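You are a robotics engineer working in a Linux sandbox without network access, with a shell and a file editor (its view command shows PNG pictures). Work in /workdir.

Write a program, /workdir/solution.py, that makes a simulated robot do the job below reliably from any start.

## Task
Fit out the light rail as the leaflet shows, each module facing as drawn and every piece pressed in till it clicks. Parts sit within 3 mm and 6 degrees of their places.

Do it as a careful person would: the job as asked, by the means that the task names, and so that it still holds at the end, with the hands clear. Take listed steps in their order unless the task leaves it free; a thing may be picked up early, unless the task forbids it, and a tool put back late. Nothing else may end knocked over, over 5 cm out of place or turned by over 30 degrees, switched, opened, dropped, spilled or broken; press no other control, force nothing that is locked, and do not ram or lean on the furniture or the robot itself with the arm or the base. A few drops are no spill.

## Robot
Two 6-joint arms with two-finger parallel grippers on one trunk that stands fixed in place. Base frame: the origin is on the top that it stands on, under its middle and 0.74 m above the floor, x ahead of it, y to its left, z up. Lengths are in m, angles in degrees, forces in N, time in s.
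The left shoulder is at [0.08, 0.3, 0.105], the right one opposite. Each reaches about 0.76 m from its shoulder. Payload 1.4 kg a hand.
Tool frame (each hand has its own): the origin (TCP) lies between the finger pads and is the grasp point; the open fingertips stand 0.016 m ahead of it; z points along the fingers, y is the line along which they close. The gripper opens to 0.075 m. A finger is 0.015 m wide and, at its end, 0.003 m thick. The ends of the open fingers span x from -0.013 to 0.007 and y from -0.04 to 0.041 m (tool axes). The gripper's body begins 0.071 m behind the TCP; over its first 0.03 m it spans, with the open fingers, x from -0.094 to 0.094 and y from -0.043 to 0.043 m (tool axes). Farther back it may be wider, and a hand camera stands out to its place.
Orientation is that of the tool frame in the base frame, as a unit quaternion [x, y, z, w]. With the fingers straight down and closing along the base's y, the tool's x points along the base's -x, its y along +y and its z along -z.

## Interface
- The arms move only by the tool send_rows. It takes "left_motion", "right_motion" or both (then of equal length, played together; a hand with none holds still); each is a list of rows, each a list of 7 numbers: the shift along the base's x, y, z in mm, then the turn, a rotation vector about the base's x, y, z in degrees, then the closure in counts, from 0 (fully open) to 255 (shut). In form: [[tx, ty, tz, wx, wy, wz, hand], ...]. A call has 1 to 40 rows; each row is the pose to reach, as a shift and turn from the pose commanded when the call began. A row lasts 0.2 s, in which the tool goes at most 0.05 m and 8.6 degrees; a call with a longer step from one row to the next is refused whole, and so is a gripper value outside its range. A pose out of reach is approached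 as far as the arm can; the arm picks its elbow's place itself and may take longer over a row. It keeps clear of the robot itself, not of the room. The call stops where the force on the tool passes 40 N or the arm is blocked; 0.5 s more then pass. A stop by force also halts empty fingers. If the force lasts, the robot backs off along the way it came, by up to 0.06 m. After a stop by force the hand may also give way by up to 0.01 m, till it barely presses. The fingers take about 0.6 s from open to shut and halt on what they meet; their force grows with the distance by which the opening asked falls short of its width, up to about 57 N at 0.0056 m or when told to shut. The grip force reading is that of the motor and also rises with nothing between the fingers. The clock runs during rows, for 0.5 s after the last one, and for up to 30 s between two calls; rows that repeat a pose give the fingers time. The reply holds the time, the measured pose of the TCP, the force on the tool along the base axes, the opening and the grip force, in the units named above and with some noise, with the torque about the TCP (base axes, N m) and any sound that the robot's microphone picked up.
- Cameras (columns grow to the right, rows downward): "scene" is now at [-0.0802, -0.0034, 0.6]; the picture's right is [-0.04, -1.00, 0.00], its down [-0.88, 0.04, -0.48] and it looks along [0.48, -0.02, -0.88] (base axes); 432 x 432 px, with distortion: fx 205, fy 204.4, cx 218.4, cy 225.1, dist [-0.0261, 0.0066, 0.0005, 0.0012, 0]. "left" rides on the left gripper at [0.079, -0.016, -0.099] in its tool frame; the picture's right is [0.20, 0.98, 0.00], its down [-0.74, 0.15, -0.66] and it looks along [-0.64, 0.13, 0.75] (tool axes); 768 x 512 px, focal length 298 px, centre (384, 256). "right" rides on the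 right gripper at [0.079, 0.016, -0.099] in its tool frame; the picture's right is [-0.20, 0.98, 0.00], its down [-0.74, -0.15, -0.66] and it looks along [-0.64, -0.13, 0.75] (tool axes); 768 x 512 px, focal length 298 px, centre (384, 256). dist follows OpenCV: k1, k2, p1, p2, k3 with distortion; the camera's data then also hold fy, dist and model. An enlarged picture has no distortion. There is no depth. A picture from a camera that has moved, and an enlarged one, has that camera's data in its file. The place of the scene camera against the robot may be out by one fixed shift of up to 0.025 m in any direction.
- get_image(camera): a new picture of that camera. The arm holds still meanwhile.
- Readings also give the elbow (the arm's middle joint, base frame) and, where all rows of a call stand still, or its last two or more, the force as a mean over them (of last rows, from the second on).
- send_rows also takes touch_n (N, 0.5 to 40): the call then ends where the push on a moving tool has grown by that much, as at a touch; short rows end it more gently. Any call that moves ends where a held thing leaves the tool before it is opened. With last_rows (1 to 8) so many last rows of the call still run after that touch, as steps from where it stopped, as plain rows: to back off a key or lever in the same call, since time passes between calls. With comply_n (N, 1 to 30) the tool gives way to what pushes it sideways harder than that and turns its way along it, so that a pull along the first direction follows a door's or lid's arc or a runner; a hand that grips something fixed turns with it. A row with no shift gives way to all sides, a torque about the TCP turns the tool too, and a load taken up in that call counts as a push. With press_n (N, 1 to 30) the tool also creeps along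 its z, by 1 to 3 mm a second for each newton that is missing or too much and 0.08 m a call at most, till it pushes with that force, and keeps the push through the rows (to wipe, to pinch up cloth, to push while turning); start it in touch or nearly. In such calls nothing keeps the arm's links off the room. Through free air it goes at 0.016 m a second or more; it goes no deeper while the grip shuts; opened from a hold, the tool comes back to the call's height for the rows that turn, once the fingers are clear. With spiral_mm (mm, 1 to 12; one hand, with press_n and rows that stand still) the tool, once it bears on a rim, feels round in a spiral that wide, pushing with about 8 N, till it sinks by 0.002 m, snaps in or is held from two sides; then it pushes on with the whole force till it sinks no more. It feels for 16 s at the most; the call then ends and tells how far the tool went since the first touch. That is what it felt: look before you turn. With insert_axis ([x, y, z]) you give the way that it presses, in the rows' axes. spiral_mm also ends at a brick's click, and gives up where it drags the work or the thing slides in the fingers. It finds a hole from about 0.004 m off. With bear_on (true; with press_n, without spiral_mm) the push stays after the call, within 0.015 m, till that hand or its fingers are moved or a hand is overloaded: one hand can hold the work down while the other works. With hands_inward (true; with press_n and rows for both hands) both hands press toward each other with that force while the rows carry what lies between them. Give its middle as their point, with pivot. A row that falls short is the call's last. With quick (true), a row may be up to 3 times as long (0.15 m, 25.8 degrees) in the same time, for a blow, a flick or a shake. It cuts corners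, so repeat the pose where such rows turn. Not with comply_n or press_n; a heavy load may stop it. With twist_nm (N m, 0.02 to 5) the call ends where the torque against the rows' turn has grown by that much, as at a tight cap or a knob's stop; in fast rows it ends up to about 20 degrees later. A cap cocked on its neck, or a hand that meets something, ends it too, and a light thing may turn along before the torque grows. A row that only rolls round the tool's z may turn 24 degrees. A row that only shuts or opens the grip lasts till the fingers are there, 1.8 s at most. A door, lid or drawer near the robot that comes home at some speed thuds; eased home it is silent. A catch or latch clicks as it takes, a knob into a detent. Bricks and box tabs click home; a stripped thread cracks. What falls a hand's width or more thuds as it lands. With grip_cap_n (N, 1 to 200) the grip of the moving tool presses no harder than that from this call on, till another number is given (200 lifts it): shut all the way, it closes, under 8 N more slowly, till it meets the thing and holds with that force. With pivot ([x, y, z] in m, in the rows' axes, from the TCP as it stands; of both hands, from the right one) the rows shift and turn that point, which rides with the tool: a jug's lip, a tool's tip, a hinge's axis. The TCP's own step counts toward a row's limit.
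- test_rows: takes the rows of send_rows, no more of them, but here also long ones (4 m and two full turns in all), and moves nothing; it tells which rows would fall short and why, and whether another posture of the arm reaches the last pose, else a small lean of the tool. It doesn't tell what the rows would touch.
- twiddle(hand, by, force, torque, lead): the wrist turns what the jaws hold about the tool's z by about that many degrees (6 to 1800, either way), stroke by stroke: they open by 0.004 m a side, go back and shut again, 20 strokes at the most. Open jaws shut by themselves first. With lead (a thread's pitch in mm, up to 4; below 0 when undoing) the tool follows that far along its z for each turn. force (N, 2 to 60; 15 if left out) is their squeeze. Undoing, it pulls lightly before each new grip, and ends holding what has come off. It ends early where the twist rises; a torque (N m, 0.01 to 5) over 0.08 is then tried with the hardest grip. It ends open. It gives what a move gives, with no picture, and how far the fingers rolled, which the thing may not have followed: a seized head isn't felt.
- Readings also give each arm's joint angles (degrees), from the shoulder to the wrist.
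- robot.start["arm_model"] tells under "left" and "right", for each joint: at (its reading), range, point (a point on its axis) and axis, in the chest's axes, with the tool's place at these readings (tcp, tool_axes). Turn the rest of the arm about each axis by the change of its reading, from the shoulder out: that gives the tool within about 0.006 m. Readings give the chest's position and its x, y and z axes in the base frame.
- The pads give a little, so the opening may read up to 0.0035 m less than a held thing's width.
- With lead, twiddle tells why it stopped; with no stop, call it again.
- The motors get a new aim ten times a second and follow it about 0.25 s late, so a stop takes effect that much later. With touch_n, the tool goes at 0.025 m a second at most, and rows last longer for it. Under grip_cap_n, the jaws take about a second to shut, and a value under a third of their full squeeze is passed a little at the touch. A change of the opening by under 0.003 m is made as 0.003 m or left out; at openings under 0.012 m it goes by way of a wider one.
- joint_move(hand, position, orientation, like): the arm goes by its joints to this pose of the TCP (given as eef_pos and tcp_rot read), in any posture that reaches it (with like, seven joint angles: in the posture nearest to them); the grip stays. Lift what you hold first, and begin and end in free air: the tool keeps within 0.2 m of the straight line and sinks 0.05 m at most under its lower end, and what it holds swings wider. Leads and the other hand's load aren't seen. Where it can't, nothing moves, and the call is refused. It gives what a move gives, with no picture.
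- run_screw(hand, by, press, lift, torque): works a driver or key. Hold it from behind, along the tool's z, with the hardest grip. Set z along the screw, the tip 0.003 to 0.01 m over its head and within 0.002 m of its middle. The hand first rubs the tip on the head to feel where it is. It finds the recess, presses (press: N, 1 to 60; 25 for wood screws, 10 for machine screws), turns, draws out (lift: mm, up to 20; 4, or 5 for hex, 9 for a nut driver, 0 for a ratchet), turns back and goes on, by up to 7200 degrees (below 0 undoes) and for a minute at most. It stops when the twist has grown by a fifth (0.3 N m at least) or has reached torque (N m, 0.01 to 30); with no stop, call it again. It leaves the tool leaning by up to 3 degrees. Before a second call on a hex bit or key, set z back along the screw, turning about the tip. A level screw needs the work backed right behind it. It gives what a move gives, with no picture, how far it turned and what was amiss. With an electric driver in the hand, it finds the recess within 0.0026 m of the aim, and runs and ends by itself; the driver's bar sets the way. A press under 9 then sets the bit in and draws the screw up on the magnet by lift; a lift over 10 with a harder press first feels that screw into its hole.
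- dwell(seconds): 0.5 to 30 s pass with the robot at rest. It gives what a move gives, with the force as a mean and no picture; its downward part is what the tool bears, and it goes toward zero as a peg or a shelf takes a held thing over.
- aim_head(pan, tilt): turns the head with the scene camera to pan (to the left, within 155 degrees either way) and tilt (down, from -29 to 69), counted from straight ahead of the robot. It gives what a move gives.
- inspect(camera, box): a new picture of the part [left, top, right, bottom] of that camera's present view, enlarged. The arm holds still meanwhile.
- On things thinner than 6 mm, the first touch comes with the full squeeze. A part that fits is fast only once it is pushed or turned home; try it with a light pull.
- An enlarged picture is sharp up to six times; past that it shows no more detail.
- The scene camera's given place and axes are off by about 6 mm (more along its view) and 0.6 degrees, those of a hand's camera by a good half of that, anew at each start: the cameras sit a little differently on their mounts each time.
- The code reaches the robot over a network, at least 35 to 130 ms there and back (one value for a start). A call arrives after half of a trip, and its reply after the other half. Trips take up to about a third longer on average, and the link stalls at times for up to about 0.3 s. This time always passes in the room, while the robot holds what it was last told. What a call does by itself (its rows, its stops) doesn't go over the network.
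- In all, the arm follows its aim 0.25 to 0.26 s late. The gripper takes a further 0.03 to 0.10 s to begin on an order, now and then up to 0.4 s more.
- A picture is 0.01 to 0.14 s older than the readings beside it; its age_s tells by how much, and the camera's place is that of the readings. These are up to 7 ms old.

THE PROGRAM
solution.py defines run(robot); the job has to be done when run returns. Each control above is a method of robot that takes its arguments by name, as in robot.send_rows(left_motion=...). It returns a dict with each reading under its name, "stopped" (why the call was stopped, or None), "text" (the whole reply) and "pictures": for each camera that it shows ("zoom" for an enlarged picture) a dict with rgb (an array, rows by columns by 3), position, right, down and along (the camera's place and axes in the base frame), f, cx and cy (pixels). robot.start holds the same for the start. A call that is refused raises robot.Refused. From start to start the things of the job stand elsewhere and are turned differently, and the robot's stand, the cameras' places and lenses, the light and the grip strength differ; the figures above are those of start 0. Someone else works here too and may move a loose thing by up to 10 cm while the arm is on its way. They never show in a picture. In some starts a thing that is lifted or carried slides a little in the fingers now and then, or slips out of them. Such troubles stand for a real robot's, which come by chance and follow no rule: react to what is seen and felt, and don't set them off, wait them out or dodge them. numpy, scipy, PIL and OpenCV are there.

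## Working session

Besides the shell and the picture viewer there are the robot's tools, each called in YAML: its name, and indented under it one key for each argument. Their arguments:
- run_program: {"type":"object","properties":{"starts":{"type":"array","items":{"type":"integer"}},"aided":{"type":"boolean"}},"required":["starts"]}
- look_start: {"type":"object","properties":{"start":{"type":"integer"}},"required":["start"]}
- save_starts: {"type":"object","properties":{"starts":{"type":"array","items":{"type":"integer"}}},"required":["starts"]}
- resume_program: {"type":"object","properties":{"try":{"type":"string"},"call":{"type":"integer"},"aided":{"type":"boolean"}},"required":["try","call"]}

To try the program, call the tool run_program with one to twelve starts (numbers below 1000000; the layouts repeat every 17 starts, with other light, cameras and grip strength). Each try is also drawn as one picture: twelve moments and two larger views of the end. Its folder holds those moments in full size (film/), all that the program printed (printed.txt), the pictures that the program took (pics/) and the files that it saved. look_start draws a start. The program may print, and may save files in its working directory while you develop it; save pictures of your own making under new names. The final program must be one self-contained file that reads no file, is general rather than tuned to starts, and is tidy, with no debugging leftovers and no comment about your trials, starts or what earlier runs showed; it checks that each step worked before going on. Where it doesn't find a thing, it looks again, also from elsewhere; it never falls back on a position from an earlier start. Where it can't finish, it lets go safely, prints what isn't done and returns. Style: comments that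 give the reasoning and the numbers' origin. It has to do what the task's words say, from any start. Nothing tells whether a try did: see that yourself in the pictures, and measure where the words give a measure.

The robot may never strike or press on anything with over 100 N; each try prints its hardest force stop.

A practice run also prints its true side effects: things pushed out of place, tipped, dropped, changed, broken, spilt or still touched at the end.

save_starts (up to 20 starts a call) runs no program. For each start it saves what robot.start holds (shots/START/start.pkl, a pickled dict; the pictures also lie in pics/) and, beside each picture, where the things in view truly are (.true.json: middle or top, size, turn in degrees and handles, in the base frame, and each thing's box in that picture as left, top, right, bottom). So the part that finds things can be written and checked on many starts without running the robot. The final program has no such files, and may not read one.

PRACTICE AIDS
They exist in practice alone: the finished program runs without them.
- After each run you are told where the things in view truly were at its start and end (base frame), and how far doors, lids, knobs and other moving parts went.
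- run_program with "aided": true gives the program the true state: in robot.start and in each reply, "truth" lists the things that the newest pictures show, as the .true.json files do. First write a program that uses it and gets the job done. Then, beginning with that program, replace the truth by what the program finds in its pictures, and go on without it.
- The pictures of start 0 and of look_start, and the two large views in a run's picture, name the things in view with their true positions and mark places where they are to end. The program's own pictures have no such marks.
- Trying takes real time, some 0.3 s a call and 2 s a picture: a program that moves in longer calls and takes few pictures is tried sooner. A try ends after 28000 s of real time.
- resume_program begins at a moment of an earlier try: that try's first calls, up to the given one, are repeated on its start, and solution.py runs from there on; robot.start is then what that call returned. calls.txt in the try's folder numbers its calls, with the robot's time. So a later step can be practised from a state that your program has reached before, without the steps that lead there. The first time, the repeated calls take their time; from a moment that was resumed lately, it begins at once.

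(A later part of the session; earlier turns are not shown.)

```bash
cd /workdir && cat src/e_arm.py src/f_head.py src/g_find.py
```

```text
# ------------------------------------------------------------------ driving an arm
# A joint is a spring with friction: it stays behind its command by a dead band, and beyond that
# presses in proportion to the distance. Both figures are measured from commands and readings.

PLAY = np.array([0.25, 0.65, 0.52, 0.40, 0.30, 0.40])      # degrees, half the dead band
STIFFNESS = np.array([80, 80, 80, 10, 10, 10])             # N m per radian
BACKLASH = np.array([0.08, 0.03, 0.03, 0.05, 0.08, 0.06])  # degrees, from one look to the next
PARKED = np.array([50.0, -8, 68, 80, 0, 0])                # the hand is then above the leaflet's top


def lead(way):
    """How far commands have to be ahead for the joints to move this way."""
    return PLAY * np.clip(way / 0.03, -1, 1)


class Setback(Exception):
    """A step didn't go as planned."""


class Link:
    """The robot's controls, and the newest of its readings."""

    def __init__(self, robot):
        self.robot, self.readings, self.clicked = robot, dict(robot.start), False

    def call(self, control, **arguments):
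        try:
            reply = getattr(self.robot, control)(**arguments)
        except self.robot.Refused as refusal:
            raise Setback(f"{control} was refused: {refusal}") from None
        self.readings.update(reply)
        self.clicked |= "snap" in reply["text"] or "click" in reply["text"]
        trace(1 if "heard" in reply["text"] else 9, [l for l in reply["text"].split("\n") if "heard" in l])
        return reply


class Arm:
    """Poses and joint angles here are the true ones as far as they are known. The robot's own
    readings and commands differ from them by the errors of the joints and of the foot."""

    def __init__(self, link, estimate, side):
        self.link, self.estimate, self.side = link, estimate, side
        self.lens = link.readings["pictures"][side]
        self.mount = inv(self.read_pose) @ Picture(self.lens).T
        # The wrist's readings are the worst. The first guesses are the give of the arm under its
        # own weight, measured by sightings of the bench. A turn of the foot is the same as an
        # error of the swing. The figures for the camera's mount are the stated ones.
        self.joint_errors = estimate.add([0.8, 1.0, 1.2, 2.5, 2.5, 3.0], [0, 0.6, 0, 0.5, 0, 0])
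        self.foot_errors = estimate.add(spread([5, 5, 2.5], [0.6, 0.6, 0.01]), spread([0, 0, -3], [-0.2, -0.9, 0]))
        self.mount_errors = estimate.add(spread([2, 2, 3.5], 0.3))
        self.errors = np.r_[self.joint_errors, self.foot_errors]
        self.aim, self.asked = self.read_pose, FULL_OPENING      # as last commanded
        self.last_looked, self.parked = self.q, PARKED * [SIDE[side], 1, 1, 1, 1, 1]

    def reading(self, name):
        return self.link.readings[f"{self.side}_{name}"]

    @property
    def read_pose(self):
        return pose(Rotation.from_quat(self.reading("tcp_rot")).as_matrix(), self.reading("eef_pos"))

    @property
    def opening(self):
        return self.reading("gripper_width")

    def angles(self, given):
        """The joint angles for a tool pose as the robot gives or takes it."""
        return inverse(FEET[self.side], given, 0) + self.estimate.x[self.joint_errors]

    def given(self, q):
        """The reverse of that, within the robot's limits."""
        return forward(FEET[self.side], np.clip(q - self.estimate.x[self.joint_errors], LOWEST, HIGHEST))

    def solve(self, T):
        """The joint angles that bring the tool to these poses, or as near as the elbow allows."""
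        return inverse(self.foot, T, LOWEST[2] + 1 + self.estimate.x[self.joint_errors[2]])

    def slack(self, q):
        """Degrees left to the nearest joint limit."""
        q = q - self.estimate.x[self.joint_errors]
        return np.nan_to_num(np.minimum(q - LOWEST, HIGHEST - q).min(-1), nan=-99)

    @property
    def q(self):
        return self.angles(self.read_pose)

    @property
    def is_parked(self):
        return abs(self.q - self.parked).max() < 2

    @property
    def sent(self):
        return self.angles(self.aim)

    @property
    def foot(self):
        return FEET[self.side] @ nudge(self.estimate.x[self.foot_errors])

    @property
    def tool(self):
        return forward(self.foot, self.q)

    def model(self):
        """The tool's pose at the present reading, as a function of the filter's unknowns."""
        read = inverse(FEET[self.side], self.read_pose, 0)
        return lambda x: forward(FEET[self.side] @ nudge(x[self.foot_errors]), read + x[self.joint_errors])

    def balls(self, q, opening):
        frames = arm_frames(self.foot, q)
        shapes = [*LINK_BALLS, np.vstack(hand_balls(self.side, opening)), FOOT_BALLS]
        return np.vstack([placed(T, some) for T, some in zip([*frames[:3], frames[-1], self.foot], shapes)])

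    def look(self, box=None):
        """A picture of the hand's camera, whose pose is a function of the filter's unknowns."""
        if box is None:
            data = self.link.call("get_image", camera=self.side)["pictures"][self.side]
        else:
            data = self.link.call("inspect", camera=self.side, box=box)["pictures"]["zoom"]
        # The joints' errors change: by the gears' backlash with any move, and by about 0.2 degrees
        # with the posture over a long one.
        travel = abs(self.q - self.last_looked).max()
        self.estimate.loosen(self.joint_errors, BACKLASH + 0.2 * np.sqrt(min(travel / 40, 1)))
        self.last_looked, tool = self.q, self.model()
        picture = Picture(data)
        picture.camera, picture.index = self, np.r_[self.errors, self.mount_errors]
        picture.model = lambda x: tool(x) @ self.mount @ nudge(x[self.mount_errors])
        picture.T = picture.model(self.estimate.x)
        picture.hide_hand(self.tool, self.opening)
        return picture

    def sight_fingers(self):
        """Learns from the fingers in its picture how the camera sits. Tells whether they showed."""
        picture = Picture(self.link.call("get_image", camera=self.side)["pictures"][self.side])
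        picture.T, fingers, cover = self.mount, Fingers(self.opening), variance(3, 0.3)
        fit = Fit([picture], fingers, search(picture, fingers, np.eye(4), cover, [], on_bench=False), cover, [])
        trace(1, "fingers", round(fit.share, 2), gap(np.eye(4), fit.T))
        return fit.share > 0.8 and self.estimate.update(
            lambda x: inv(self.mount @ nudge(x[self.mount_errors])), self.mount_errors,
            inv(self.mount) @ fit.T, fit.cover + variance(0.4, 0.1))

    def look_at(self, point, radius):
        """An enlarged picture round a point, from where the hand is."""
        seen = apply(inv(self.tool @ self.mount), point)
        size = np.array(self.lens["rgb"].shape[1::-1])
        half = size * np.clip(self.lens["f"] * radius / seen[2] / size[1], 1 / 12, 1 / 2)
        middle = np.clip(size / 2 + self.lens["f"] * seen[:2] / seen[2], half, size - half)
        return self.look(np.r_[middle - half, middle + half].round().astype(int).tolist())

    def send(self, path):
        """Commands these joint angles, one row each, or more where a row couldn't go so far."""
        path = np.vstack([self.sent, path])
        moves = gap(self.given(path[:-1]), self.given(path[1:]))
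        counts = 1 + np.maximum(norm(moves[:, :3]) / 0.045, np.degrees(norm(moves[:, 3:])) / 7.5).astype(int)
        poses = self.given(np.vstack([np.linspace(a, b, n + 1)[1:] for a, b, n in zip(path, path[1:], counts)]))
        closure = round(255 * (1 - self.asked / FULL_OPENING))
        while len(poses):
            turns = Rotation.from_matrix(poses[:40, :3, :3] @ self.aim[:3, :3].T).as_rotvec(degrees=True)
            n = np.argmax(np.r_[norm(turns) > 130, True])       # rotation vectors wrap at 180
            rows = [[*map(float, 1000 * (T[:3, 3] - self.aim[:3, 3])), *map(float, w), closure]
                    for T, w in zip(poses[:n], turns)]
            reply = self.link.call("send_rows", **{self.side + "_motion": rows})
            self.aim, poses = poses[n - 1], poses[n:]
            if reply["stopped"] or "out of reach" in reply["text"]:
                self.link.call("dwell", seconds=0.5)       # it comes to rest about where it is commanded
                self.aim = self.read_pose
                raise Setback(f"the {self.side} arm stopped: {reply['stopped'] or 'out of reach'}")
        # With the elbow nearly straight, the joints creep on for longer than a call waits.
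        for _ in range(3 if self.q[2] < 42 else 0):
            before = self.q
            self.link.call("dwell", seconds=0.5)
            if abs(self.q - before).max() < 0.5:
                break

    def learn(self, q):
        """Commands are relative, so a miss in free air (from sag, or from a stop that has shifted
        the command) is made up for by taking the last command to lie that way, too. Friction
        causes misses as well, so only a part is taken, of 5 mm and 0.8 degrees at the most."""
        miss = gap(forward(self.foot, q), self.tool)
        trace(2, "learn", miss, list((self.q - q).round(2)))
        excess = max(1, norm(miss[:3]) / 0.005, np.degrees(norm(miss[3:])) / 0.8)
        self.aim = self.aim @ nudge(0.6 * miss / excess)

    def travel(self, corners, mm=32, degrees=6):
        """Goes on straight lines in joint space through the corners, by so much a row."""
        fine = np.vstack([np.linspace(a, b, 40) for a, b in zip([self.q, *corners], corners)])
        T = forward(self.foot, fine)
        moves = gap(T[:-1], T[1:])
        cost = np.max([norm(moves[:, :3]) * 1000 / mm, np.degrees(norm(moves[:, 3:])) / degrees,
                       abs(np.diff(fine, axis=0)).max(1) / (1.5 * degrees)], 0)
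        way = np.r_[0, np.cumsum(cost + 1e-9)]
        # Half steps at both ends keep a held part from being jerked.
        marks = np.cumsum(np.r_[0.5, np.ones(int(way[-1])), 0.5])
        path = np.array([np.interp(marks * way[-1] / marks[-1], way, joint) for joint in fine.T]).T
        self.send([*path, path[-1] + 0.7 * lead(path[-1] - path[-2])])
        miss = gap(forward(self.foot, path[-1]), self.tool)
        if norm(miss[:3]) > 0.015:          # more than friction explains, so the command has shifted
            trace(1, "RESYNC", miss)
            self.aim = self.aim @ nudge(miss)

    def glide(self, T, mm=10, learn=True):
        """Goes straight to a tool pose, after taking up the joints' play."""
        move = gap(self.tool, T)
        n = 2 + int(max(norm(move[:3]) * 1000 / mm, np.degrees(norm(move[3:])) / 4))
        path = self.solve(self.tool @ nudge(np.linspace(0 * move, move, n)))
        self.send([*path, path[-1]] + lead(path[-1] - path[0]))
        if learn:
            self.learn(path[-1])

    def withdraw(self, T):
        self.glide(T, mm=14, learn=False)

    def descent(self, T):
        """The ways that the joints turn as the tool goes down from this pose. The shoulder, whose
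        play is a centimetre of height when the arm is stretched, always counts as sinking."""
        q, lower = self.solve(np.array([T, shift(z=-0.01) @ T]))
        return np.where((lower - q > -0.01) | (np.arange(6) == 1), 1.0, -1.0)

    def poise(self, T):
        """Comes to a tool pose close by with each joint's play taken up as for going down from it."""
        q, way = self.solve(T), self.descent(T)
        back, ahead = q + lead(-way) - 0.25 * way, q + lead(way)
        self.send([back, back, q, ahead, ahead])
        self.learn(q)

    def sink(self, T):
        """Goes on from there, down to a tool pose. Only the three pitch joints turn for that. The
        others' commands go back to the middle of their play, or they would creep on sideways."""
        pitching = np.array([0, 1, 1, 1, 0, 0])
        start = self.sent - lead(self.descent(self.tool)) * (1 - pitching)
        self.send(np.linspace(start, start + (self.solve(T) - self.q) * pitching, 8))

    def push(self, point, force):
        """Pushes straight down with a point, given in the tool's frame, by so much more than now.
        Each joint is given its own share; under a lower pose the soft wrist would walk sideways."""
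        heights = apply(forward(self.foot, [self.q, *(self.q + 0.01 * np.eye(6))]), [point])[:, 0, 2]
        torques = force * (heights[0] - heights[1:]) / np.radians(0.01)
        # Under load the links give, by about 0.01 degrees a newton, which the readings don't show.
        self.estimate.loosen(self.joint_errors, 0.02 * force)
        self.send(self.sent + np.outer([0.25, 0.5, 0.75, 1], np.degrees(torques / STIFFNESS)))

    def relax(self):
        """Brings the command back to where the arm is, so that it presses on nothing."""
        self.send(np.linspace(self.sent, self.q, 3 + int(abs(self.q - self.sent).max() / 2))[1:])

    def grip(self, width):
        """Sets the opening; zero is the full squeeze."""
        if width != self.asked:
            self.asked = width
            self.send([self.sent] * 2)
# ------------------------------------------------------------------ the head

PAN_AXIS = np.array([-0.16, 0, 0.6])


class Head:
    """The scene camera on its pan and tilt."""

    def __init__(self, link, estimate):
        self.link, self.estimate = link, estimate
        self.lens = link.readings["pictures"]["scene"]
        # The stated errors: one shift of up to 25 mm, and the camera's seat on the head.
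        self.shift_errors = estimate.add([0.012] * 3)
        self.mount_errors = estimate.add(spread([3, 3, 5], 0.4))

    def look(self, pan, elevation, half_angle):
        """An enlarged picture, centred so many degrees below the horizon."""
        tilt = min(elevation, 69)
        if norm(np.subtract(self.link.readings["head pan, tilt"], (pan, tilt))) > 0.5:
            self.link.call("aim_head", pan=float(pan), tilt=float(tilt))
        f, size = self.lens["f"], len(self.lens["rgb"])
        half = min(f * np.tan(np.radians(half_angle)), size / 2 - 12)
        row = min(self.lens["cy"] + f * np.tan(np.radians(elevation - tilt)), size - half)
        box = np.array([self.lens["cx"], row] * 2) + half * np.array([-1, -1, 1, 1])
        reply = self.link.call("inspect", camera="scene", box=box.astype(int).tolist())
        picture = Picture(reply["pictures"]["zoom"])
        given = picture.T
        picture.camera, picture.index = self, np.r_[self.shift_errors, self.mount_errors]
        picture.model = lambda x: shift(*x[self.shift_errors]) @ given @ nudge(x[self.mount_errors])
        picture.T = picture.model(self.estimate.x)
        return picture

    def look_at(self, point, radius):
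        way = point - PAN_AXIS
        out = norm(way[:2]) - 0.082          # the camera sits so far ahead of the pan axis
        return self.look(np.clip(heading(way), -150, 150), np.degrees(np.arctan2(-way[2], out)),
                         max(np.degrees(np.arctan2(radius, np.hypot(out, way[2]))), 9))

    def sweep(self):
        """Pictures that cover the bench as far as the arms reach."""
        return [self.look(*tile, 27) for tile in ((-75, 53), (-25, 53), (0, 88), (25, 53), (75, 53))]
# ------------------------------------------------------------------ finding things anywhere

CELL = 0.005
GRID = np.stack(np.broadcast_arrays(np.arange(-0.35, 0.95, CELL)[:, None],
                                    np.arange(-0.95, 0.95, CELL), 0.0), -1)
REACH = np.min([norm(GRID - foot[:3, 3]) for foot in FEET.values()], 0)     # from the nearer arm's foot


def from_above(pictures, colour, height):
    """A colour's map, laid on a level plane; not a number where no picture shows that plane."""
    maps = np.array([picture.read(colour, GRID + height * Z) for picture in pictures])
    seen = np.isfinite(maps).sum(0)
    return (np.nansum(maps, 0) / np.where(seen, seen, np.nan)).astype(np.float32)


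def on_grid(grid_map, P):
    return sample(grid_map, (P[..., 1::-1] - GRID[0, 0, 1::-1]) / CELL)


def smoothed(grid_map, size):
    return cv2.blur(np.nan_to_num(grid_map), (round(size / CELL),) * 2)


def bench_map(pictures):
    """1 on the bench top, which is convex. The thin blue legs of other benches are left out."""
    blue = (smoothed(from_above(pictures, "bench", 0), 0.06) > 0.85).astype(np.uint8)
    _, labels, stats, _ = cv2.connectedComponentsWithStats(cv2.dilate(blue, np.ones((33, 33))))
    top = cv2.dilate(blue * (labels == 1 + np.argmax(stats[1:, cv2.CC_STAT_AREA])), np.ones((9, 9)))
    return cv2.fillConvexPoly(np.zeros(blue.shape, np.float32), cv2.convexHull(cv2.findNonZero(top)), 1)


def paper_rays(pictures):
    """For each picture: its eye, some rays, and their worth, which is 1 for paper and -1 for bench
    or floor. The floor is a yellower white than the paper, and there is more of it."""
    draw, views, tints = np.random.default_rng(0), [], []
    for picture in pictures:
        uv = draw.uniform(1, len(picture.rgb) - 2, (2500, 2))
        rays = np.c_[(uv - picture.centre) / picture.f, np.ones(len(uv))] @ picture.T[:3, :3].T
        (r, g, b), bench = sample(picture.rgb, uv).T, sample(picture.map("bench"), uv)
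        tint, bright = b / (r + 5), (np.minimum(r, g) > 80) & (g > 0.8 * r)
        views.append((picture.eye, rays, bench, tint, bright))
        tints.append(tint[bright & (bench < 0.1)])
    floor = np.nanmedian(np.concatenate(tints))
    for eye, rays, bench, tint, bright in views:
        worth = np.nan_to_num(bright * (1 - bench) * (2 * ramp(tint / floor, 1.08, 1.2) - 1) - bench)
        telling = abs(worth) > 0.3
        yield eye[None].astype(np.float32), rays[telling].astype(np.float32), worth[telling]


def guess_leaflet(pictures):
    """The pose at which the board and its foot cover the most paper and the least bench and floor."""
    views = list(paper_rays(pictures))
    sheets = (Leaflet.board @ pose(turn(0, 90)), norm(Leaflet.up) / 2), (np.eye(4), -BOARD_FOOT[1])

    def score(poses, step=1):
        total = 0
        for eye, rays, worth in views:
            hit = False
            for sheet, half in sheets:
                T = inv(poses @ sheet).astype(np.float32)
                start, way = apply(T, eye), T[:, :3, :3] @ rays[::step].T
                far = -start[..., 2] / (way[:, 2] + 1e-9)
                hit = hit | ((far > 0) & (abs(start[..., 0] + far * way[:, 0]) < BOARD_HALF)
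                             & (abs(start[..., 1] + far * way[:, 1]) < half))
            total += step * (hit @ worth[::step])
        return total

    spots = GRID[::9, ::9].reshape(-1, 3)
    spots = spots[on_grid(smoothed(from_above(pictures, "bench", 0), 0.5), spots) > 0.05]
    seeds = [flat(spots[:, 0], spots[:, 1], yaw) for yaw in range(0, 360, 15)]
    seeds = np.array([poses[np.argmax(score(poses, 6))] for poses in seeds])
    cover, basin = variance([25, 25, 6], [0.01, 0.01, 7]), variance(60, 25)
    found = np.array([evolve(lambda poses, _: score(poses, 2) / 4, T, cover, basin)
                      for T in seeds[np.argsort(-score(seeds, 6))[:8]]])
    scores = score(found)
    trace(2, "leaflet", [(round(s), round(heading(T[:3, 0]))) for s, T in zip(scores, found)])
    return found[np.argmax(scores)] if scores.max() > 40 else None


def guess_rail(pictures, rail, bench_top, blockers):
    """First a strip of copper and white with bench on both sides, then the pattern along it."""
    copper, white, bench = (from_above(pictures, c, FLOOR) for c in ("copper", "white", "bench"))
    copper, white = smoothed(copper, 0.02), smoothed(white, 0.02)
    strip = np.sqrt(np.minimum(copper, 0.25) * white) * ramp(smoothed(bench, 0.12), 0.1, 0.3)
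    strip *= smoothed(bench_top, 0.07) > 0.99        # in warm light, the floor beside the bench has both colours
    seeds = GRID.reshape(-1, 3)[np.argsort(-strip.ravel())[:240:4]]
    poses = flat(seeds[:, :1], seeds[:, 1:2], np.arange(0, 180, 2)).reshape(-1, 1, 4, 4)
    poses = (poses @ pose(t=np.outer(np.arange(-0.18, 0.19, 0.03), X))).reshape(-1, 4, 4)
    middle = apply(poses, line(-0.19 * X, 0.19 * X, 16))
    score = np.nansum(on_grid(strip, middle) - 0.3 * on_grid(bench, middle), 1)
    T = poses[np.argmax(score)]
    views = [(picture, visible_edges(rail, T, picture, blockers)) for picture in pictures]
    views = [view for view in views if likeness(*view, T[None])[1][0] > 20]

    def match(poses, progress):
        blur = round(1.2 * (1 - progress))
        return sum(likeness(*view, poses, blur)[0] for view in views)

    # The camera's unknown height shows as a shift of the rail along the line of sight.
    ray = T[:3, 3] - pictures[0].eye
    found = [evolve(match, T @ shift(x) @ pose(t=T[:3, :3].T @ ray / ray[2] * z),
                    variance([15, 4, 2], [0.2, 0.2, 1.2]), variance(3, 1))
             for x in (-0.04, 0, 0.04) for z in (-0.02, 0, 0.02)] if views else []
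    if not found:
        return None
    found = np.array(found)
    trace(2, "rail", score.max(), match(found, 1))
    return found[np.argmax(match(found, 1))]


def patches(pictures, part, known, bench_top):
    """Middles of patches of the part's colour and size that have bench all around them, the
    likeliest first, each with the picture that shows it. Known things count neither way."""
    ring = (abs(norm(np.mgrid[-13:14, -13:14].T) * CELL - 0.056) < 0.008).astype(np.float32)
    found, kept = [], []
    for picture in pictures:
        uv, covered = picture.pixels(GRID + 0.015 * Z), picture.covered(known)
        colour, bench = (sample(np.where(covered, np.nan, picture.map(c)), uv) for c in (part.colour, "bench"))
        around, seen = (cv2.filter2D(np.nan_to_num(m), -1, ring / ring.sum()) for m in (bench, 1 + 0 * bench))
        score = smoothed(colour, 0.025 if part.is_cap else 0.045) * ramp(around / (seen + 0.08), 0.45, 0.85)
        peaks = (score == cv2.dilate(score, np.ones((7, 7)))) & (score > 0.1) & (REACH < 0.8) & (bench_top > 0)
        found += [(value, point + 0.015 * Z, picture) for value, point in zip(score[peaks], GRID[peaks])]
    found.sort(key=lambda entry: -entry[0])
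    for value, point, picture in found:
        if value > found[0][0] / 2 and all(norm(point - other) > 0.03 for other, _ in kept):
            kept.append((point, picture))
    return kept[:4]


def match_lying(picture, part, middle, blockers):
    """The best pose of a part that lies in the usual way near there, and how well it matches (0 to 1)."""
    offsets = pose(t=np.mgrid[-3:4, -3:4, :1].reshape(3, -1).T * 0.004)
    blur = round(0.0015 * picture.f / norm(middle - picture.eye))
    cover = variance(abs(part.usual_face.T @ [3, 3, 1]), abs(part.usual_face.T @ [0.3, 0.3, 8]))
    tried, results = [], []
    for yaw in range(0, 180 if part.is_cap else 360, 15):
        T = part.resting(part.usual_face, *middle[:2], yaw)
        total, count = likeness(picture, visible_edges(part, T, picture, blockers), offsets @ T, blur)
        tried.append(((total / (count + 15)).max(), (offsets @ T)[np.argmax(total / (count + 15))]))
    for _ in range(5):
        _, T = max(tried, key=lambda entry: entry[0])
        tried = [entry for entry in tried if norm(gap(entry[1], T)[3:]) > np.radians(35)] or tried
        fit = Fit([picture], part, search(picture, part, T, cover, blockers), cover, blockers)
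        total, count = likeness(picture, visible_edges(part, fit.T, picture, blockers), fit.T[None])
        results.append((fit.share * total[0] / (count[0] + 15), part.laid_flat(fit.T)))
    trace(2, "match", part.name, [(round(float(v), 2), round(heading(T[:3, 1]))) for v, T in results])
    return max(results, key=lambda result: result[0])


def fallen_poses(pictures, part, middle, known):
    """Different poses, at any tilt and up to 3 cm from there, in which the part's box covers the
    most of its colour and the least of others. Forty of them climb side by side."""
    draw, views = np.random.default_rng(0), []
    for picture in pictures:
        P = middle + np.mgrid[-15:16, -15:16].reshape(2, -1).T * 0.004 @ picture.T[:3, :2].T
        worth = picture.read(part.colour, P, round(0.001 * picture.f / norm(middle - picture.eye))) - 0.35
        if part.colour in NEUTRAL:          # known things have these colours, too
            worth = np.where(sample(picture.covered(known), picture.pixels(P), 0), np.minimum(worth, 0.2), worth)
        views.append((picture.eye[None], (P - picture.eye).T, np.nan_to_num(worth)))

    def score(poses, step=1):
        T, total = inv(poses), 3000 * np.minimum(poses[:, 2, 3] - part.lowest(poses[:, :3, :3]) + 0.001, 0)
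        for eye, rays, worth in views:
            slowness = 1 / (T[:, :3, :3] @ rays[:, ::step] + 1e-9)
            halfway, reach = -np.swapaxes(apply(T, eye), 1, 2) * slowness, part.half[:, None] * abs(slowness)
            total += step * (((halfway - reach).max(1) < (halfway + reach).min(1)) @ worth[::step])
        return total

    poses = pose(Rotation.from_quat(draw.normal(size=(3000, 4))).as_matrix(),
                 middle * [1, 1, 0] + draw.uniform([-0.03, -0.03, 0.01], [0.03, 0.03, 0.055], (3000, 3)))
    poses = poses[np.argsort(-score(poses, 3))[:40]]
    for width in 0.85 ** np.arange(14):
        steps = draw.normal(size=(40, 16, 6)) * width * spread(4, 14) * (np.arange(16) > 0)[:, None]
        tries = poses[:, None] @ nudge(steps.reshape(-1, 6)).reshape(40, 16, 4, 4)
        poses = np.array([some[np.argmax(score(some))] for some in tries])
    kept = []
    for T in poses[np.argsort(-score(poses))]:
        if all(norm(gap(T @ np.array(FLIPS), other)[:, 3:]).min() > np.radians(20) for other in kept):
            kept.append(T)
    return kept[:5]


def match_fallen(pictures, part, middle, known):
    """Of those poses and their flips, the one with which the most edges agree: a fit for each picture."""
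    cover = variance(2, 4)
    return max(([Fit([picture], part, search(picture, part, T @ flip, cover, known, on_bench=False), cover, known)
                 for picture in pictures]
                for T in fallen_poses(pictures, part, middle, known) for flip in FLIPS[:1 if part.is_cap else 4]),
               key=lambda fits: sum(fit.count - fit.misses for fit in fits))
```

```bash
cd /workdir && cat src/h_room.py src/i_plan.py
```

```text
# ------------------------------------------------------------------ keeping clear

def box_distance(P, T, half):
    beyond = abs(apply(inv(T), P)) - half
    return norm(np.maximum(beyond, 0)) + np.minimum(beyond.max(-1), 0)


def ball_distance(some, others):
    P, Q = some[..., :3], np.swapaxes(others[..., :3], -1, -2)
    squares = (P ** 2).sum(-1)[..., None] - 2 * P @ Q + (Q ** 2).sum(-2)[..., None, :]
    return (np.sqrt(abs(squares)) - others[..., None, :, 3]).min(-1, initial=1)


def padded_hand(side, opening):
    """With a margin: 1.5 mm for the fingers, 4 mm for the bulk, whose place is less well known."""
    fingers, bulk = hand_balls(side, opening)
    return np.vstack([bulk + [0, 0, 0, 0.004], fingers + [0, 0, 0, 0.0015]])


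class Room:
    """All that one arm has to keep clear of while the other is parked, but for some things."""

    def __init__(self, world, arm, *but):
        self.arm, self.foot, self.bench = arm, arm.foot, world.bench
        self.feet = [each.foot for each in world.arms]
        self.boxes = world.boxes(*but) + [(T, FOOT_PLATE) for T in self.feet]
        other = world.other(arm)
        self.balls = np.vstack([TRUNK_BALLS + [0, 0, 0, 0.005],
                                other.balls(other.parked, FULL_OPENING) + [0, 0, 0, 0.015]])

    def clearance(self, q, opening, load=None, bench=True):
        """Metres to spare in each posture of a stack. A load is given as balls in the tool's frame."""
        frames, hand = arm_frames(self.foot, q), padded_hand(self.arm.side, opening)
        hand = placed(frames[-1], hand if load is None else np.vstack([hand, load]))
        links = [placed(T, some + [0, 0, 0, 0.002]) for T, some in zip(frames, LINK_BALLS)]
        body = np.concatenate([hand, *links], 1)
        points = body[..., :3].reshape(-1, 3)
        near = points[:, 2] + (0 if bench else 1)
        for T, half in self.boxes:
            k = norm(points - T[:3, 3]) < norm(half) + 0.09
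            near[k] = np.minimum(near[k], box_distance(points[k], T, half))
        others = self.balls[(abs(self.balls[:, :3] - np.clip(self.balls[:, :3], points.min(0), points.max(0)))
                             < 0.12).all(1)]
        near = np.minimum(near.reshape(body.shape[:2]), ball_distance(body, others))
        foot = np.broadcast_to(placed(self.foot, FOOT_BALLS), (len(q), 3, 4))
        own = np.min([ball_distance(hand, np.concatenate([links[0][:, ::2], foot], 1)),
                      *(box_distance(hand[..., :3], T, FOOT_GUARD) for T in self.feet)], 0) - hand[..., 3]
        return np.minimum((near - body[..., 3]).min(1), own.min(1))

    def blinded(self, T):
        """For each tool pose of a stack, whether something is between the camera and the fingers."""
        P = apply(T, line(self.arm.mount[:3, 3], (0, 0, 0), 10))
        return np.any([box_distance(P, *box).min(1) < 0 for box in self.boxes], 0)

    def route(self, start, goal, opening, load=None):
        """Corners of a way in joint space, or None. Either end may first draw up toward the parked
        posture. The way should be short and keep 30 mm clear, since a moving arm cuts corners;
        a load should stay over the bench."""
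        def drawn_up(q):
            return q + np.outer([0, 0.15, 0.3, 0.6, 1], [0, 1, 1, 1, 1, 0] * (PARKED - q))

        def leg(a, b):
            q = np.linspace(a, b, 2 + int(abs(b - a).max() / 2.5))
            spare = self.clearance(q, opening, load)
            risk = 10 * ramp(spare, 0.03, 0) ** 2
            if load is not None:
                risk += 10 * (1 - np.nan_to_num(on_grid(self.bench, forward(self.foot, q)[:, :3, 3])))
            return abs(b - a).max() * (1 + risk.mean()) if spare.min() > least else np.inf

        least = min(0.004, self.clearance(np.array([start, goal]), opening, load).min() - 0.002)
        firsts, lasts = drawn_up(start), drawn_up(goal)
        draw = np.random.default_rng(0)
        for _ in range(6):
            firsts = [(cost, q) for q in firsts if (cost := leg(start, q)) < np.inf][:8]
            lasts = [(cost, q) for q in lasts if (cost := leg(q, goal)) < np.inf][:8]
            ways = [(a + b + leg(p, q), [p, q, goal]) for a, p in firsts for b, q in lasts]
            cost, corners = min(ways, key=lambda way: way[0], default=(np.inf, None))
            if cost < np.inf:
                return corners
            # Round the trunk or the leaflet, other corners are needed.
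            firsts, lasts = (np.clip(drawn_up(q)[1] + [25, 15, 15, 20, 15, 25] * draw.normal(size=(30, 6)),
                                     LOWEST + 5, HIGHEST - 5) for q in (start, goal))
        return None
# ------------------------------------------------------------------ choosing grasps
# The wrist rolls only 118 degrees each way, the hand can tilt only so far before it meets the
# bench, and each arm reaches only part of it. So a part may have to be put down and taken anew:
# to turn it, to stand it up, to fetch it nearer or to pass it to the other arm.

PAD = 0.008           # the middle of the pads, ahead of the TCP
INSET = 0.004         # how far inside a part's edge that middle goes: the tips then clear the rail
SHALLOW = 0.001       # the same for a far part's corner: with the tilt that this allows, 1 cm more reach
SPARE = 0.016         # opening beyond a part's width
SEAT_SPARE = 0.008    # the same for letting go in the rail, beside which others may lie
HOVER = 0.05
# Costs are risks, on a scale where tilting the hand by a radian, or a joint at its limit, counts 1.
STOP_COST = 2         # of putting the part down once more
UNCHECKED_COST = 0.3  # what the things near a spot usually add, till they have been checked


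class Grasps:
    """All the ways to take a part: the tool's poses in its frame, and the widths held. If the part
    is in a hand, that grasp comes last."""

    def __init__(self, part):
        poses, costs, up = [], [], part.spot.T[2, :3]
        for k in range(3 if part.is_cap else 2):          # never across a module's button
            u, v, across = np.eye(3)[[k - 2, k - 1, k]]
            for out in (a * u + b * v for a in (-1, 0, 1) for b in (-1, 0, 1) if a or b):
                # A corner is a poorer hold than the middle of an edge. At the limit of reach it may
                # have to be taken by its very end, or askew, which the closing jaws put right.
                corner = norm(out) > 1
                ways = [(tilt, 0, INSET, 0.4 * corner) for tilt in range(-50, 51, 5)]
                if corner and out @ up > 0.9 and isinstance(part.spot, Spot):
                    ways += [(tilt, *way, 1.2) for tilt in (-7, -5, -3, 3, 5, 7)
                             for way in ((0, SHALLOW), (-8, INSET), (8, INSET))]
                for tilt, skew, inset, cost in ways:
                    z, askew = turn(k, tilt) @ unit(-out), nudge(np.r_[0, 0, 0, np.radians(skew) * up])[:3, :3]
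                    poses += [pose(askew @ np.c_[np.cross(y, z), y, z], out * (part.half - inset)) @ shift(z=-PAD)
                              for y in (across, -across)]
                    costs += [cost + 0.2 * (k != 1)] * 2
        if isinstance(part.spot, Hold):
            poses.append(inv(part.spot.in_tool()))
            costs.append(0.4)
        self.poses, self.costs = np.array(poses), np.array(costs)
        across, pads = abs(self.poses[:, :3, 1]).round(), apply(self.poses, [PAD * Z])[:, 0]
        self.widths = 2 * across @ part.half
        self.openings = np.minimum(self.widths + SPARE, FULL_OPENING)
        # To be pressed straight in, it has to be held across its width, at the middle of its top.
        self.seats = ((across[:, 1] == 1) & (abs(pads[:, 0]) < part.half[0] / 2) & (pads[:, 2] > 0)
                      & (-self.poses[:, 2, 2] > np.cos(np.radians(38))))


def hover(T, straight_up=False):
    """The pose from which a tool pose is approached: half way between above and behind it."""
    way = Z if straight_up else unit(Z - T[..., :3, 2])
    return pose(T[..., :3, :3], T[..., :3, 3] + HOVER * way)


def tightness(spare):
    """The cost of having so little room."""
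    return np.where(spare > 0, 1.5 * ramp(spare, 0.01, 0) ** 2, np.inf)


def bench_costs(T):
    """What speaks against these tool poses anywhere on the bench: tilt, and nearness to its top."""
    hand = placed(T, padded_hand("left", 0.05))
    spare = np.where(abs(T[:, 2, 1]) < 0.6, (hand[..., 2] - hand[..., 3]).min(-1), 0)
    return tightness(spare - 0.002) + np.arccos(np.clip(-T[:, 2, 2], -1, 1)) ** 2


def reach_costs(arm, T, least, straight_up=False):
    """What speaks against them for an arm: joints near their limits, and a nearly straight elbow,
    with which a millimetre of reach is degrees of the joints and their play is hard to foresee."""
    q = inverse(arm.foot, T)
    left = np.minimum(arm.slack(q), arm.slack(inverse(arm.foot, hover(T, straight_up))))
    return np.where(left > least, ramp(left, 22, 0) ** 2 + 3 * ramp(q[..., 2], 55, 21) ** 2, np.inf)


class Move:
    """One carry: an arm takes the part by a grasp and brings it to its seat or to a pose."""

    def __init__(self, planner, column, goal, seats, cost):
        a, g = divmod(column, len(planner.grasps.poses))
        self.part, self.arm = planner.part, planner.world.arms[a]
        self.grasp, self.width = planner.grasps.poses[g], planner.grasps.widths[g]
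        self.opening, self.goal, self.seats, self.cost = planner.grasps.openings[g], goal, seats, cost


class Planner:
    """Costs are tables with a row for each arm and a column for each grasp."""

    def __init__(self, world, part, *ignored):
        self.world, self.part, self.grasps = world, part, Grasps(part)
        self.rooms = [Room(world, arm, part, *ignored) for arm in world.arms]

    def checked(self, T, least, allowed=True, seated=False):
        """The costs of having the tool at the poses T, one for each grasp, with all that is near.
        Every joint has to stay so many degrees from its limits."""
        table = np.tile(np.where(allowed, bench_costs(T), np.inf), (2, 1))
        openings = self.grasps.widths + SEAT_SPARE if seated else self.grasps.openings
        for side, tool in self.part.failures:
            off = gap(tool, T)
            table[list(SIDE).index(side)] += 1.6 * (norm(off[:, :3]) < 0.03) * ramp(norm(off[:, 3:]), 0.5, 0)
        for costs, room in zip(table, self.rooms):
            k = costs < np.inf
            costs[k] += reach_costs(room.arm, T[k], least, seated) + 1.5 * room.blinded(T[k])
            for opening in set(openings):
                k = (costs < np.inf) & (openings == opening)
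                if k.any():
                    low, high = T[k], hover(T[k], seated)
                    q = inverse(room.foot, np.vstack([low, low + (high - low) / 3, high]))
                    costs[k] += tightness(room.clearance(q, opening, bench=False).reshape(3, -1).min(0))
        return table

    def seat_costs(self):
        """A cap goes in either way round."""
        seat = self.world.rail.spot.T @ self.part.seat()
        self.seats = np.array([seat, seat @ pose(turn(2, 180))][:1 + self.part.is_cap])
        return np.array([self.checked(seat @ self.grasps.poses, 5, self.grasps.seats, True)
                         for seat in self.seats])

    def set_down(self, face):
        """For each grasp, the part's pose when it is let go to lie on this face, and the cost of
        its lean. Where the hand would meet the bench, the part stands on an edge and tips over
        by half the angle at most from which it would fall the other way."""
        part, G = self.part, self.grasps.poses
        poses, costs = np.tile(part.resting(face, 0, 0, 0), (len(G), 1, 1)), np.full(len(G), np.inf)
        axis, leans = G[:, :3, 1] @ face.T, np.full(len(G), np.inf)
        tipping = np.degrees(np.arctan2(abs(np.cross(axis, Z) @ face) @ part.half, abs(face[2]) @ part.half))
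        for lean in (24, -24, 16, -16, 8, -8, 0):
            R = Rotation.from_rotvec(lean * axis, degrees=True).as_matrix() @ face
            T = pose(R, np.outer(part.lowest(R), Z))
            cost = bench_costs(T @ G) + (abs(lean) / 16)
            k = (cost < costs) & (abs(axis[:, 2]) < 0.1) & (abs(lean) <= tipping / 2)
            poses[k], costs[k], leans[k] = T[k], cost[k], abs(lean) / 16
        return poses, costs, leans

    def free_spots(self):
        """Points of the bench, 6 cm apart, that are well within reach and have room for the part."""
        points = GRID[::12, ::12].reshape(-1, 3)
        points = points[on_grid(smoothed(self.world.bench, 0.14), points) > 0.95]
        reach = on_grid(REACH.astype(np.float32), points)
        points = points[(reach > 0.17) & (reach < 0.52) & (norm(points) > 0.13)]
        for T, half in self.rooms[0].boxes:
            points = points[box_distance(points + 0.02 * Z, T, half) > 0.055]
        return points

    def take_costs(self):
        """Nothing is left to choose for a part that is in a hand."""
        spot = self.part.spot
        if isinstance(spot, Hold):
            table = np.full((2, len(self.grasps.poses)), np.inf)
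            table[self.world.arms.index(spot.arm), -1] = 0
            return table
        return self.checked(spot.T @ self.grasps.poses, 1) + self.grasps.costs

    def plan(self):
        """The first move of the cheapest way to the part's seat, or None. If its top couldn't be
        seen where it lies, it has to go elsewhere first."""
        if not self.part.way_known:
            return self.aside()
        take, seating = self.take_costs(), self.seat_costs()
        direct = (take + seating).reshape(len(seating), -1)
        if direct.min() > 3.5 and take.min() < np.inf and seating.min() < np.inf:
            move = self.by_way_of_bench(take, seating.min(0))
            if move and move.cost < direct.min():
                return move
        seat, column = np.unravel_index(np.argmin(direct), direct.shape)
        return Move(self, column, self.seats[seat], True, direct.min()) if direct.min() < np.inf else None

    def aside(self):
        """A move to a free spot of the bench, from which the part can be taken well; or None."""
        return self.by_way_of_bench(self.take_costs(), np.zeros((2, len(self.grasps.poses))))

    def stations(self):
        """All the ways to put the part down, and for each the costs of doing so and of taking it up
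        again, by reach alone. Nothing is laid on its top, which would press a module's button."""
        grasps, points, up = self.grasps, self.free_spots(), self.part.spot.T[2, :3]
        faces = [UPRIGHT] + [face for face in (*ON_END, *ON_SIDE) if face[2] @ up > 0.4 or up[2] < -0.4]
        spots = flat(points[:, :1], points[:, 1:2], np.arange(0, 360, 30)).reshape(-1, 1, 4, 4)
        stations, puts, takes = [], [], []
        for face in faces:
            leaning, costs, leans = self.set_down(face)
            stations += [(spot[0], leaning, leans) for spot in spots]
            put = np.full((len(spots), 2, len(costs)), np.inf, np.float32)
            k = np.flatnonzero(costs < np.inf)
            for a, room in enumerate(self.rooms):
                near = np.flatnonzero(norm(spots[:, 0, :3, 3] - room.foot[:3, 3]) < 0.58)
                tools = spots[near] @ (leaning @ grasps.poses)[k]
                put[near[:, None], a, k] = costs[k] + reach_costs(room.arm, tools, 7)
            puts.append(put + STOP_COST + UNCHECKED_COST)
            takes.append(put + np.where(leans == 0, grasps.costs + UNCHECKED_COST, np.inf))
        return stations, np.vstack(puts), np.vstack(takes)

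    def by_way_of_bench(self, take, seating):
        """Value iteration over the stations, for up to four stops. Only the stations on the best way
        are checked against what is near, until that way holds up."""
        (stations, puts, takes), grasps, verified = self.stations(), self.grasps, set()
        columns = np.flatnonzero((takes < np.inf).any(0) | (take < np.inf))
        puts, takes = (table.reshape(len(stations), take.size)[:, columns] for table in (puts, takes))
        take, seating = take.ravel()[columns], seating.ravel()[columns]
        for _ in range(150 if puts.size else 0):
            holding, lying = [seating], []          # the costs still to come, by the number of stops
            for _ in range(4):
                lying.append((takes + holding[-1]).min(1))
                holding.append((puts + lying[-1][:, None]).min(0))
                if min((take + costs).min() for costs in holding[1:]) < 3 * len(holding):
                    break
            stops = 1 + np.argmin([(take + costs).min() for costs in holding[1:]])
            first = g = np.argmin(take + holding[stops])
            cost, way = take[g] + holding[stops][g], []
            if cost == np.inf:
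                return None
            for n in reversed(range(stops)):
                way.append(np.argmin(puts[:, g] + lying[n]))
                g = np.argmin(takes[way[-1]] + holding[n])
            if verified.issuperset(way):
                spot, leaning, _ = stations[way[0]]
                trace(2, "way", stops, len(verified), round(cost, 1))
                return Move(self, columns[first], spot @ leaning[columns[first] % len(leaning)], False, cost)
            for s in set(way) - verified:
                spot, leaning, leans = stations[s]
                put = self.checked(spot @ leaning @ grasps.poses, 7, leans < np.inf) + leans
                puts[s] = put.ravel()[columns] + STOP_COST
                takes[s] = (put + np.where(leans == 0, grasps.costs, np.inf)).ravel()[columns]
                verified.add(s)
        return None
```

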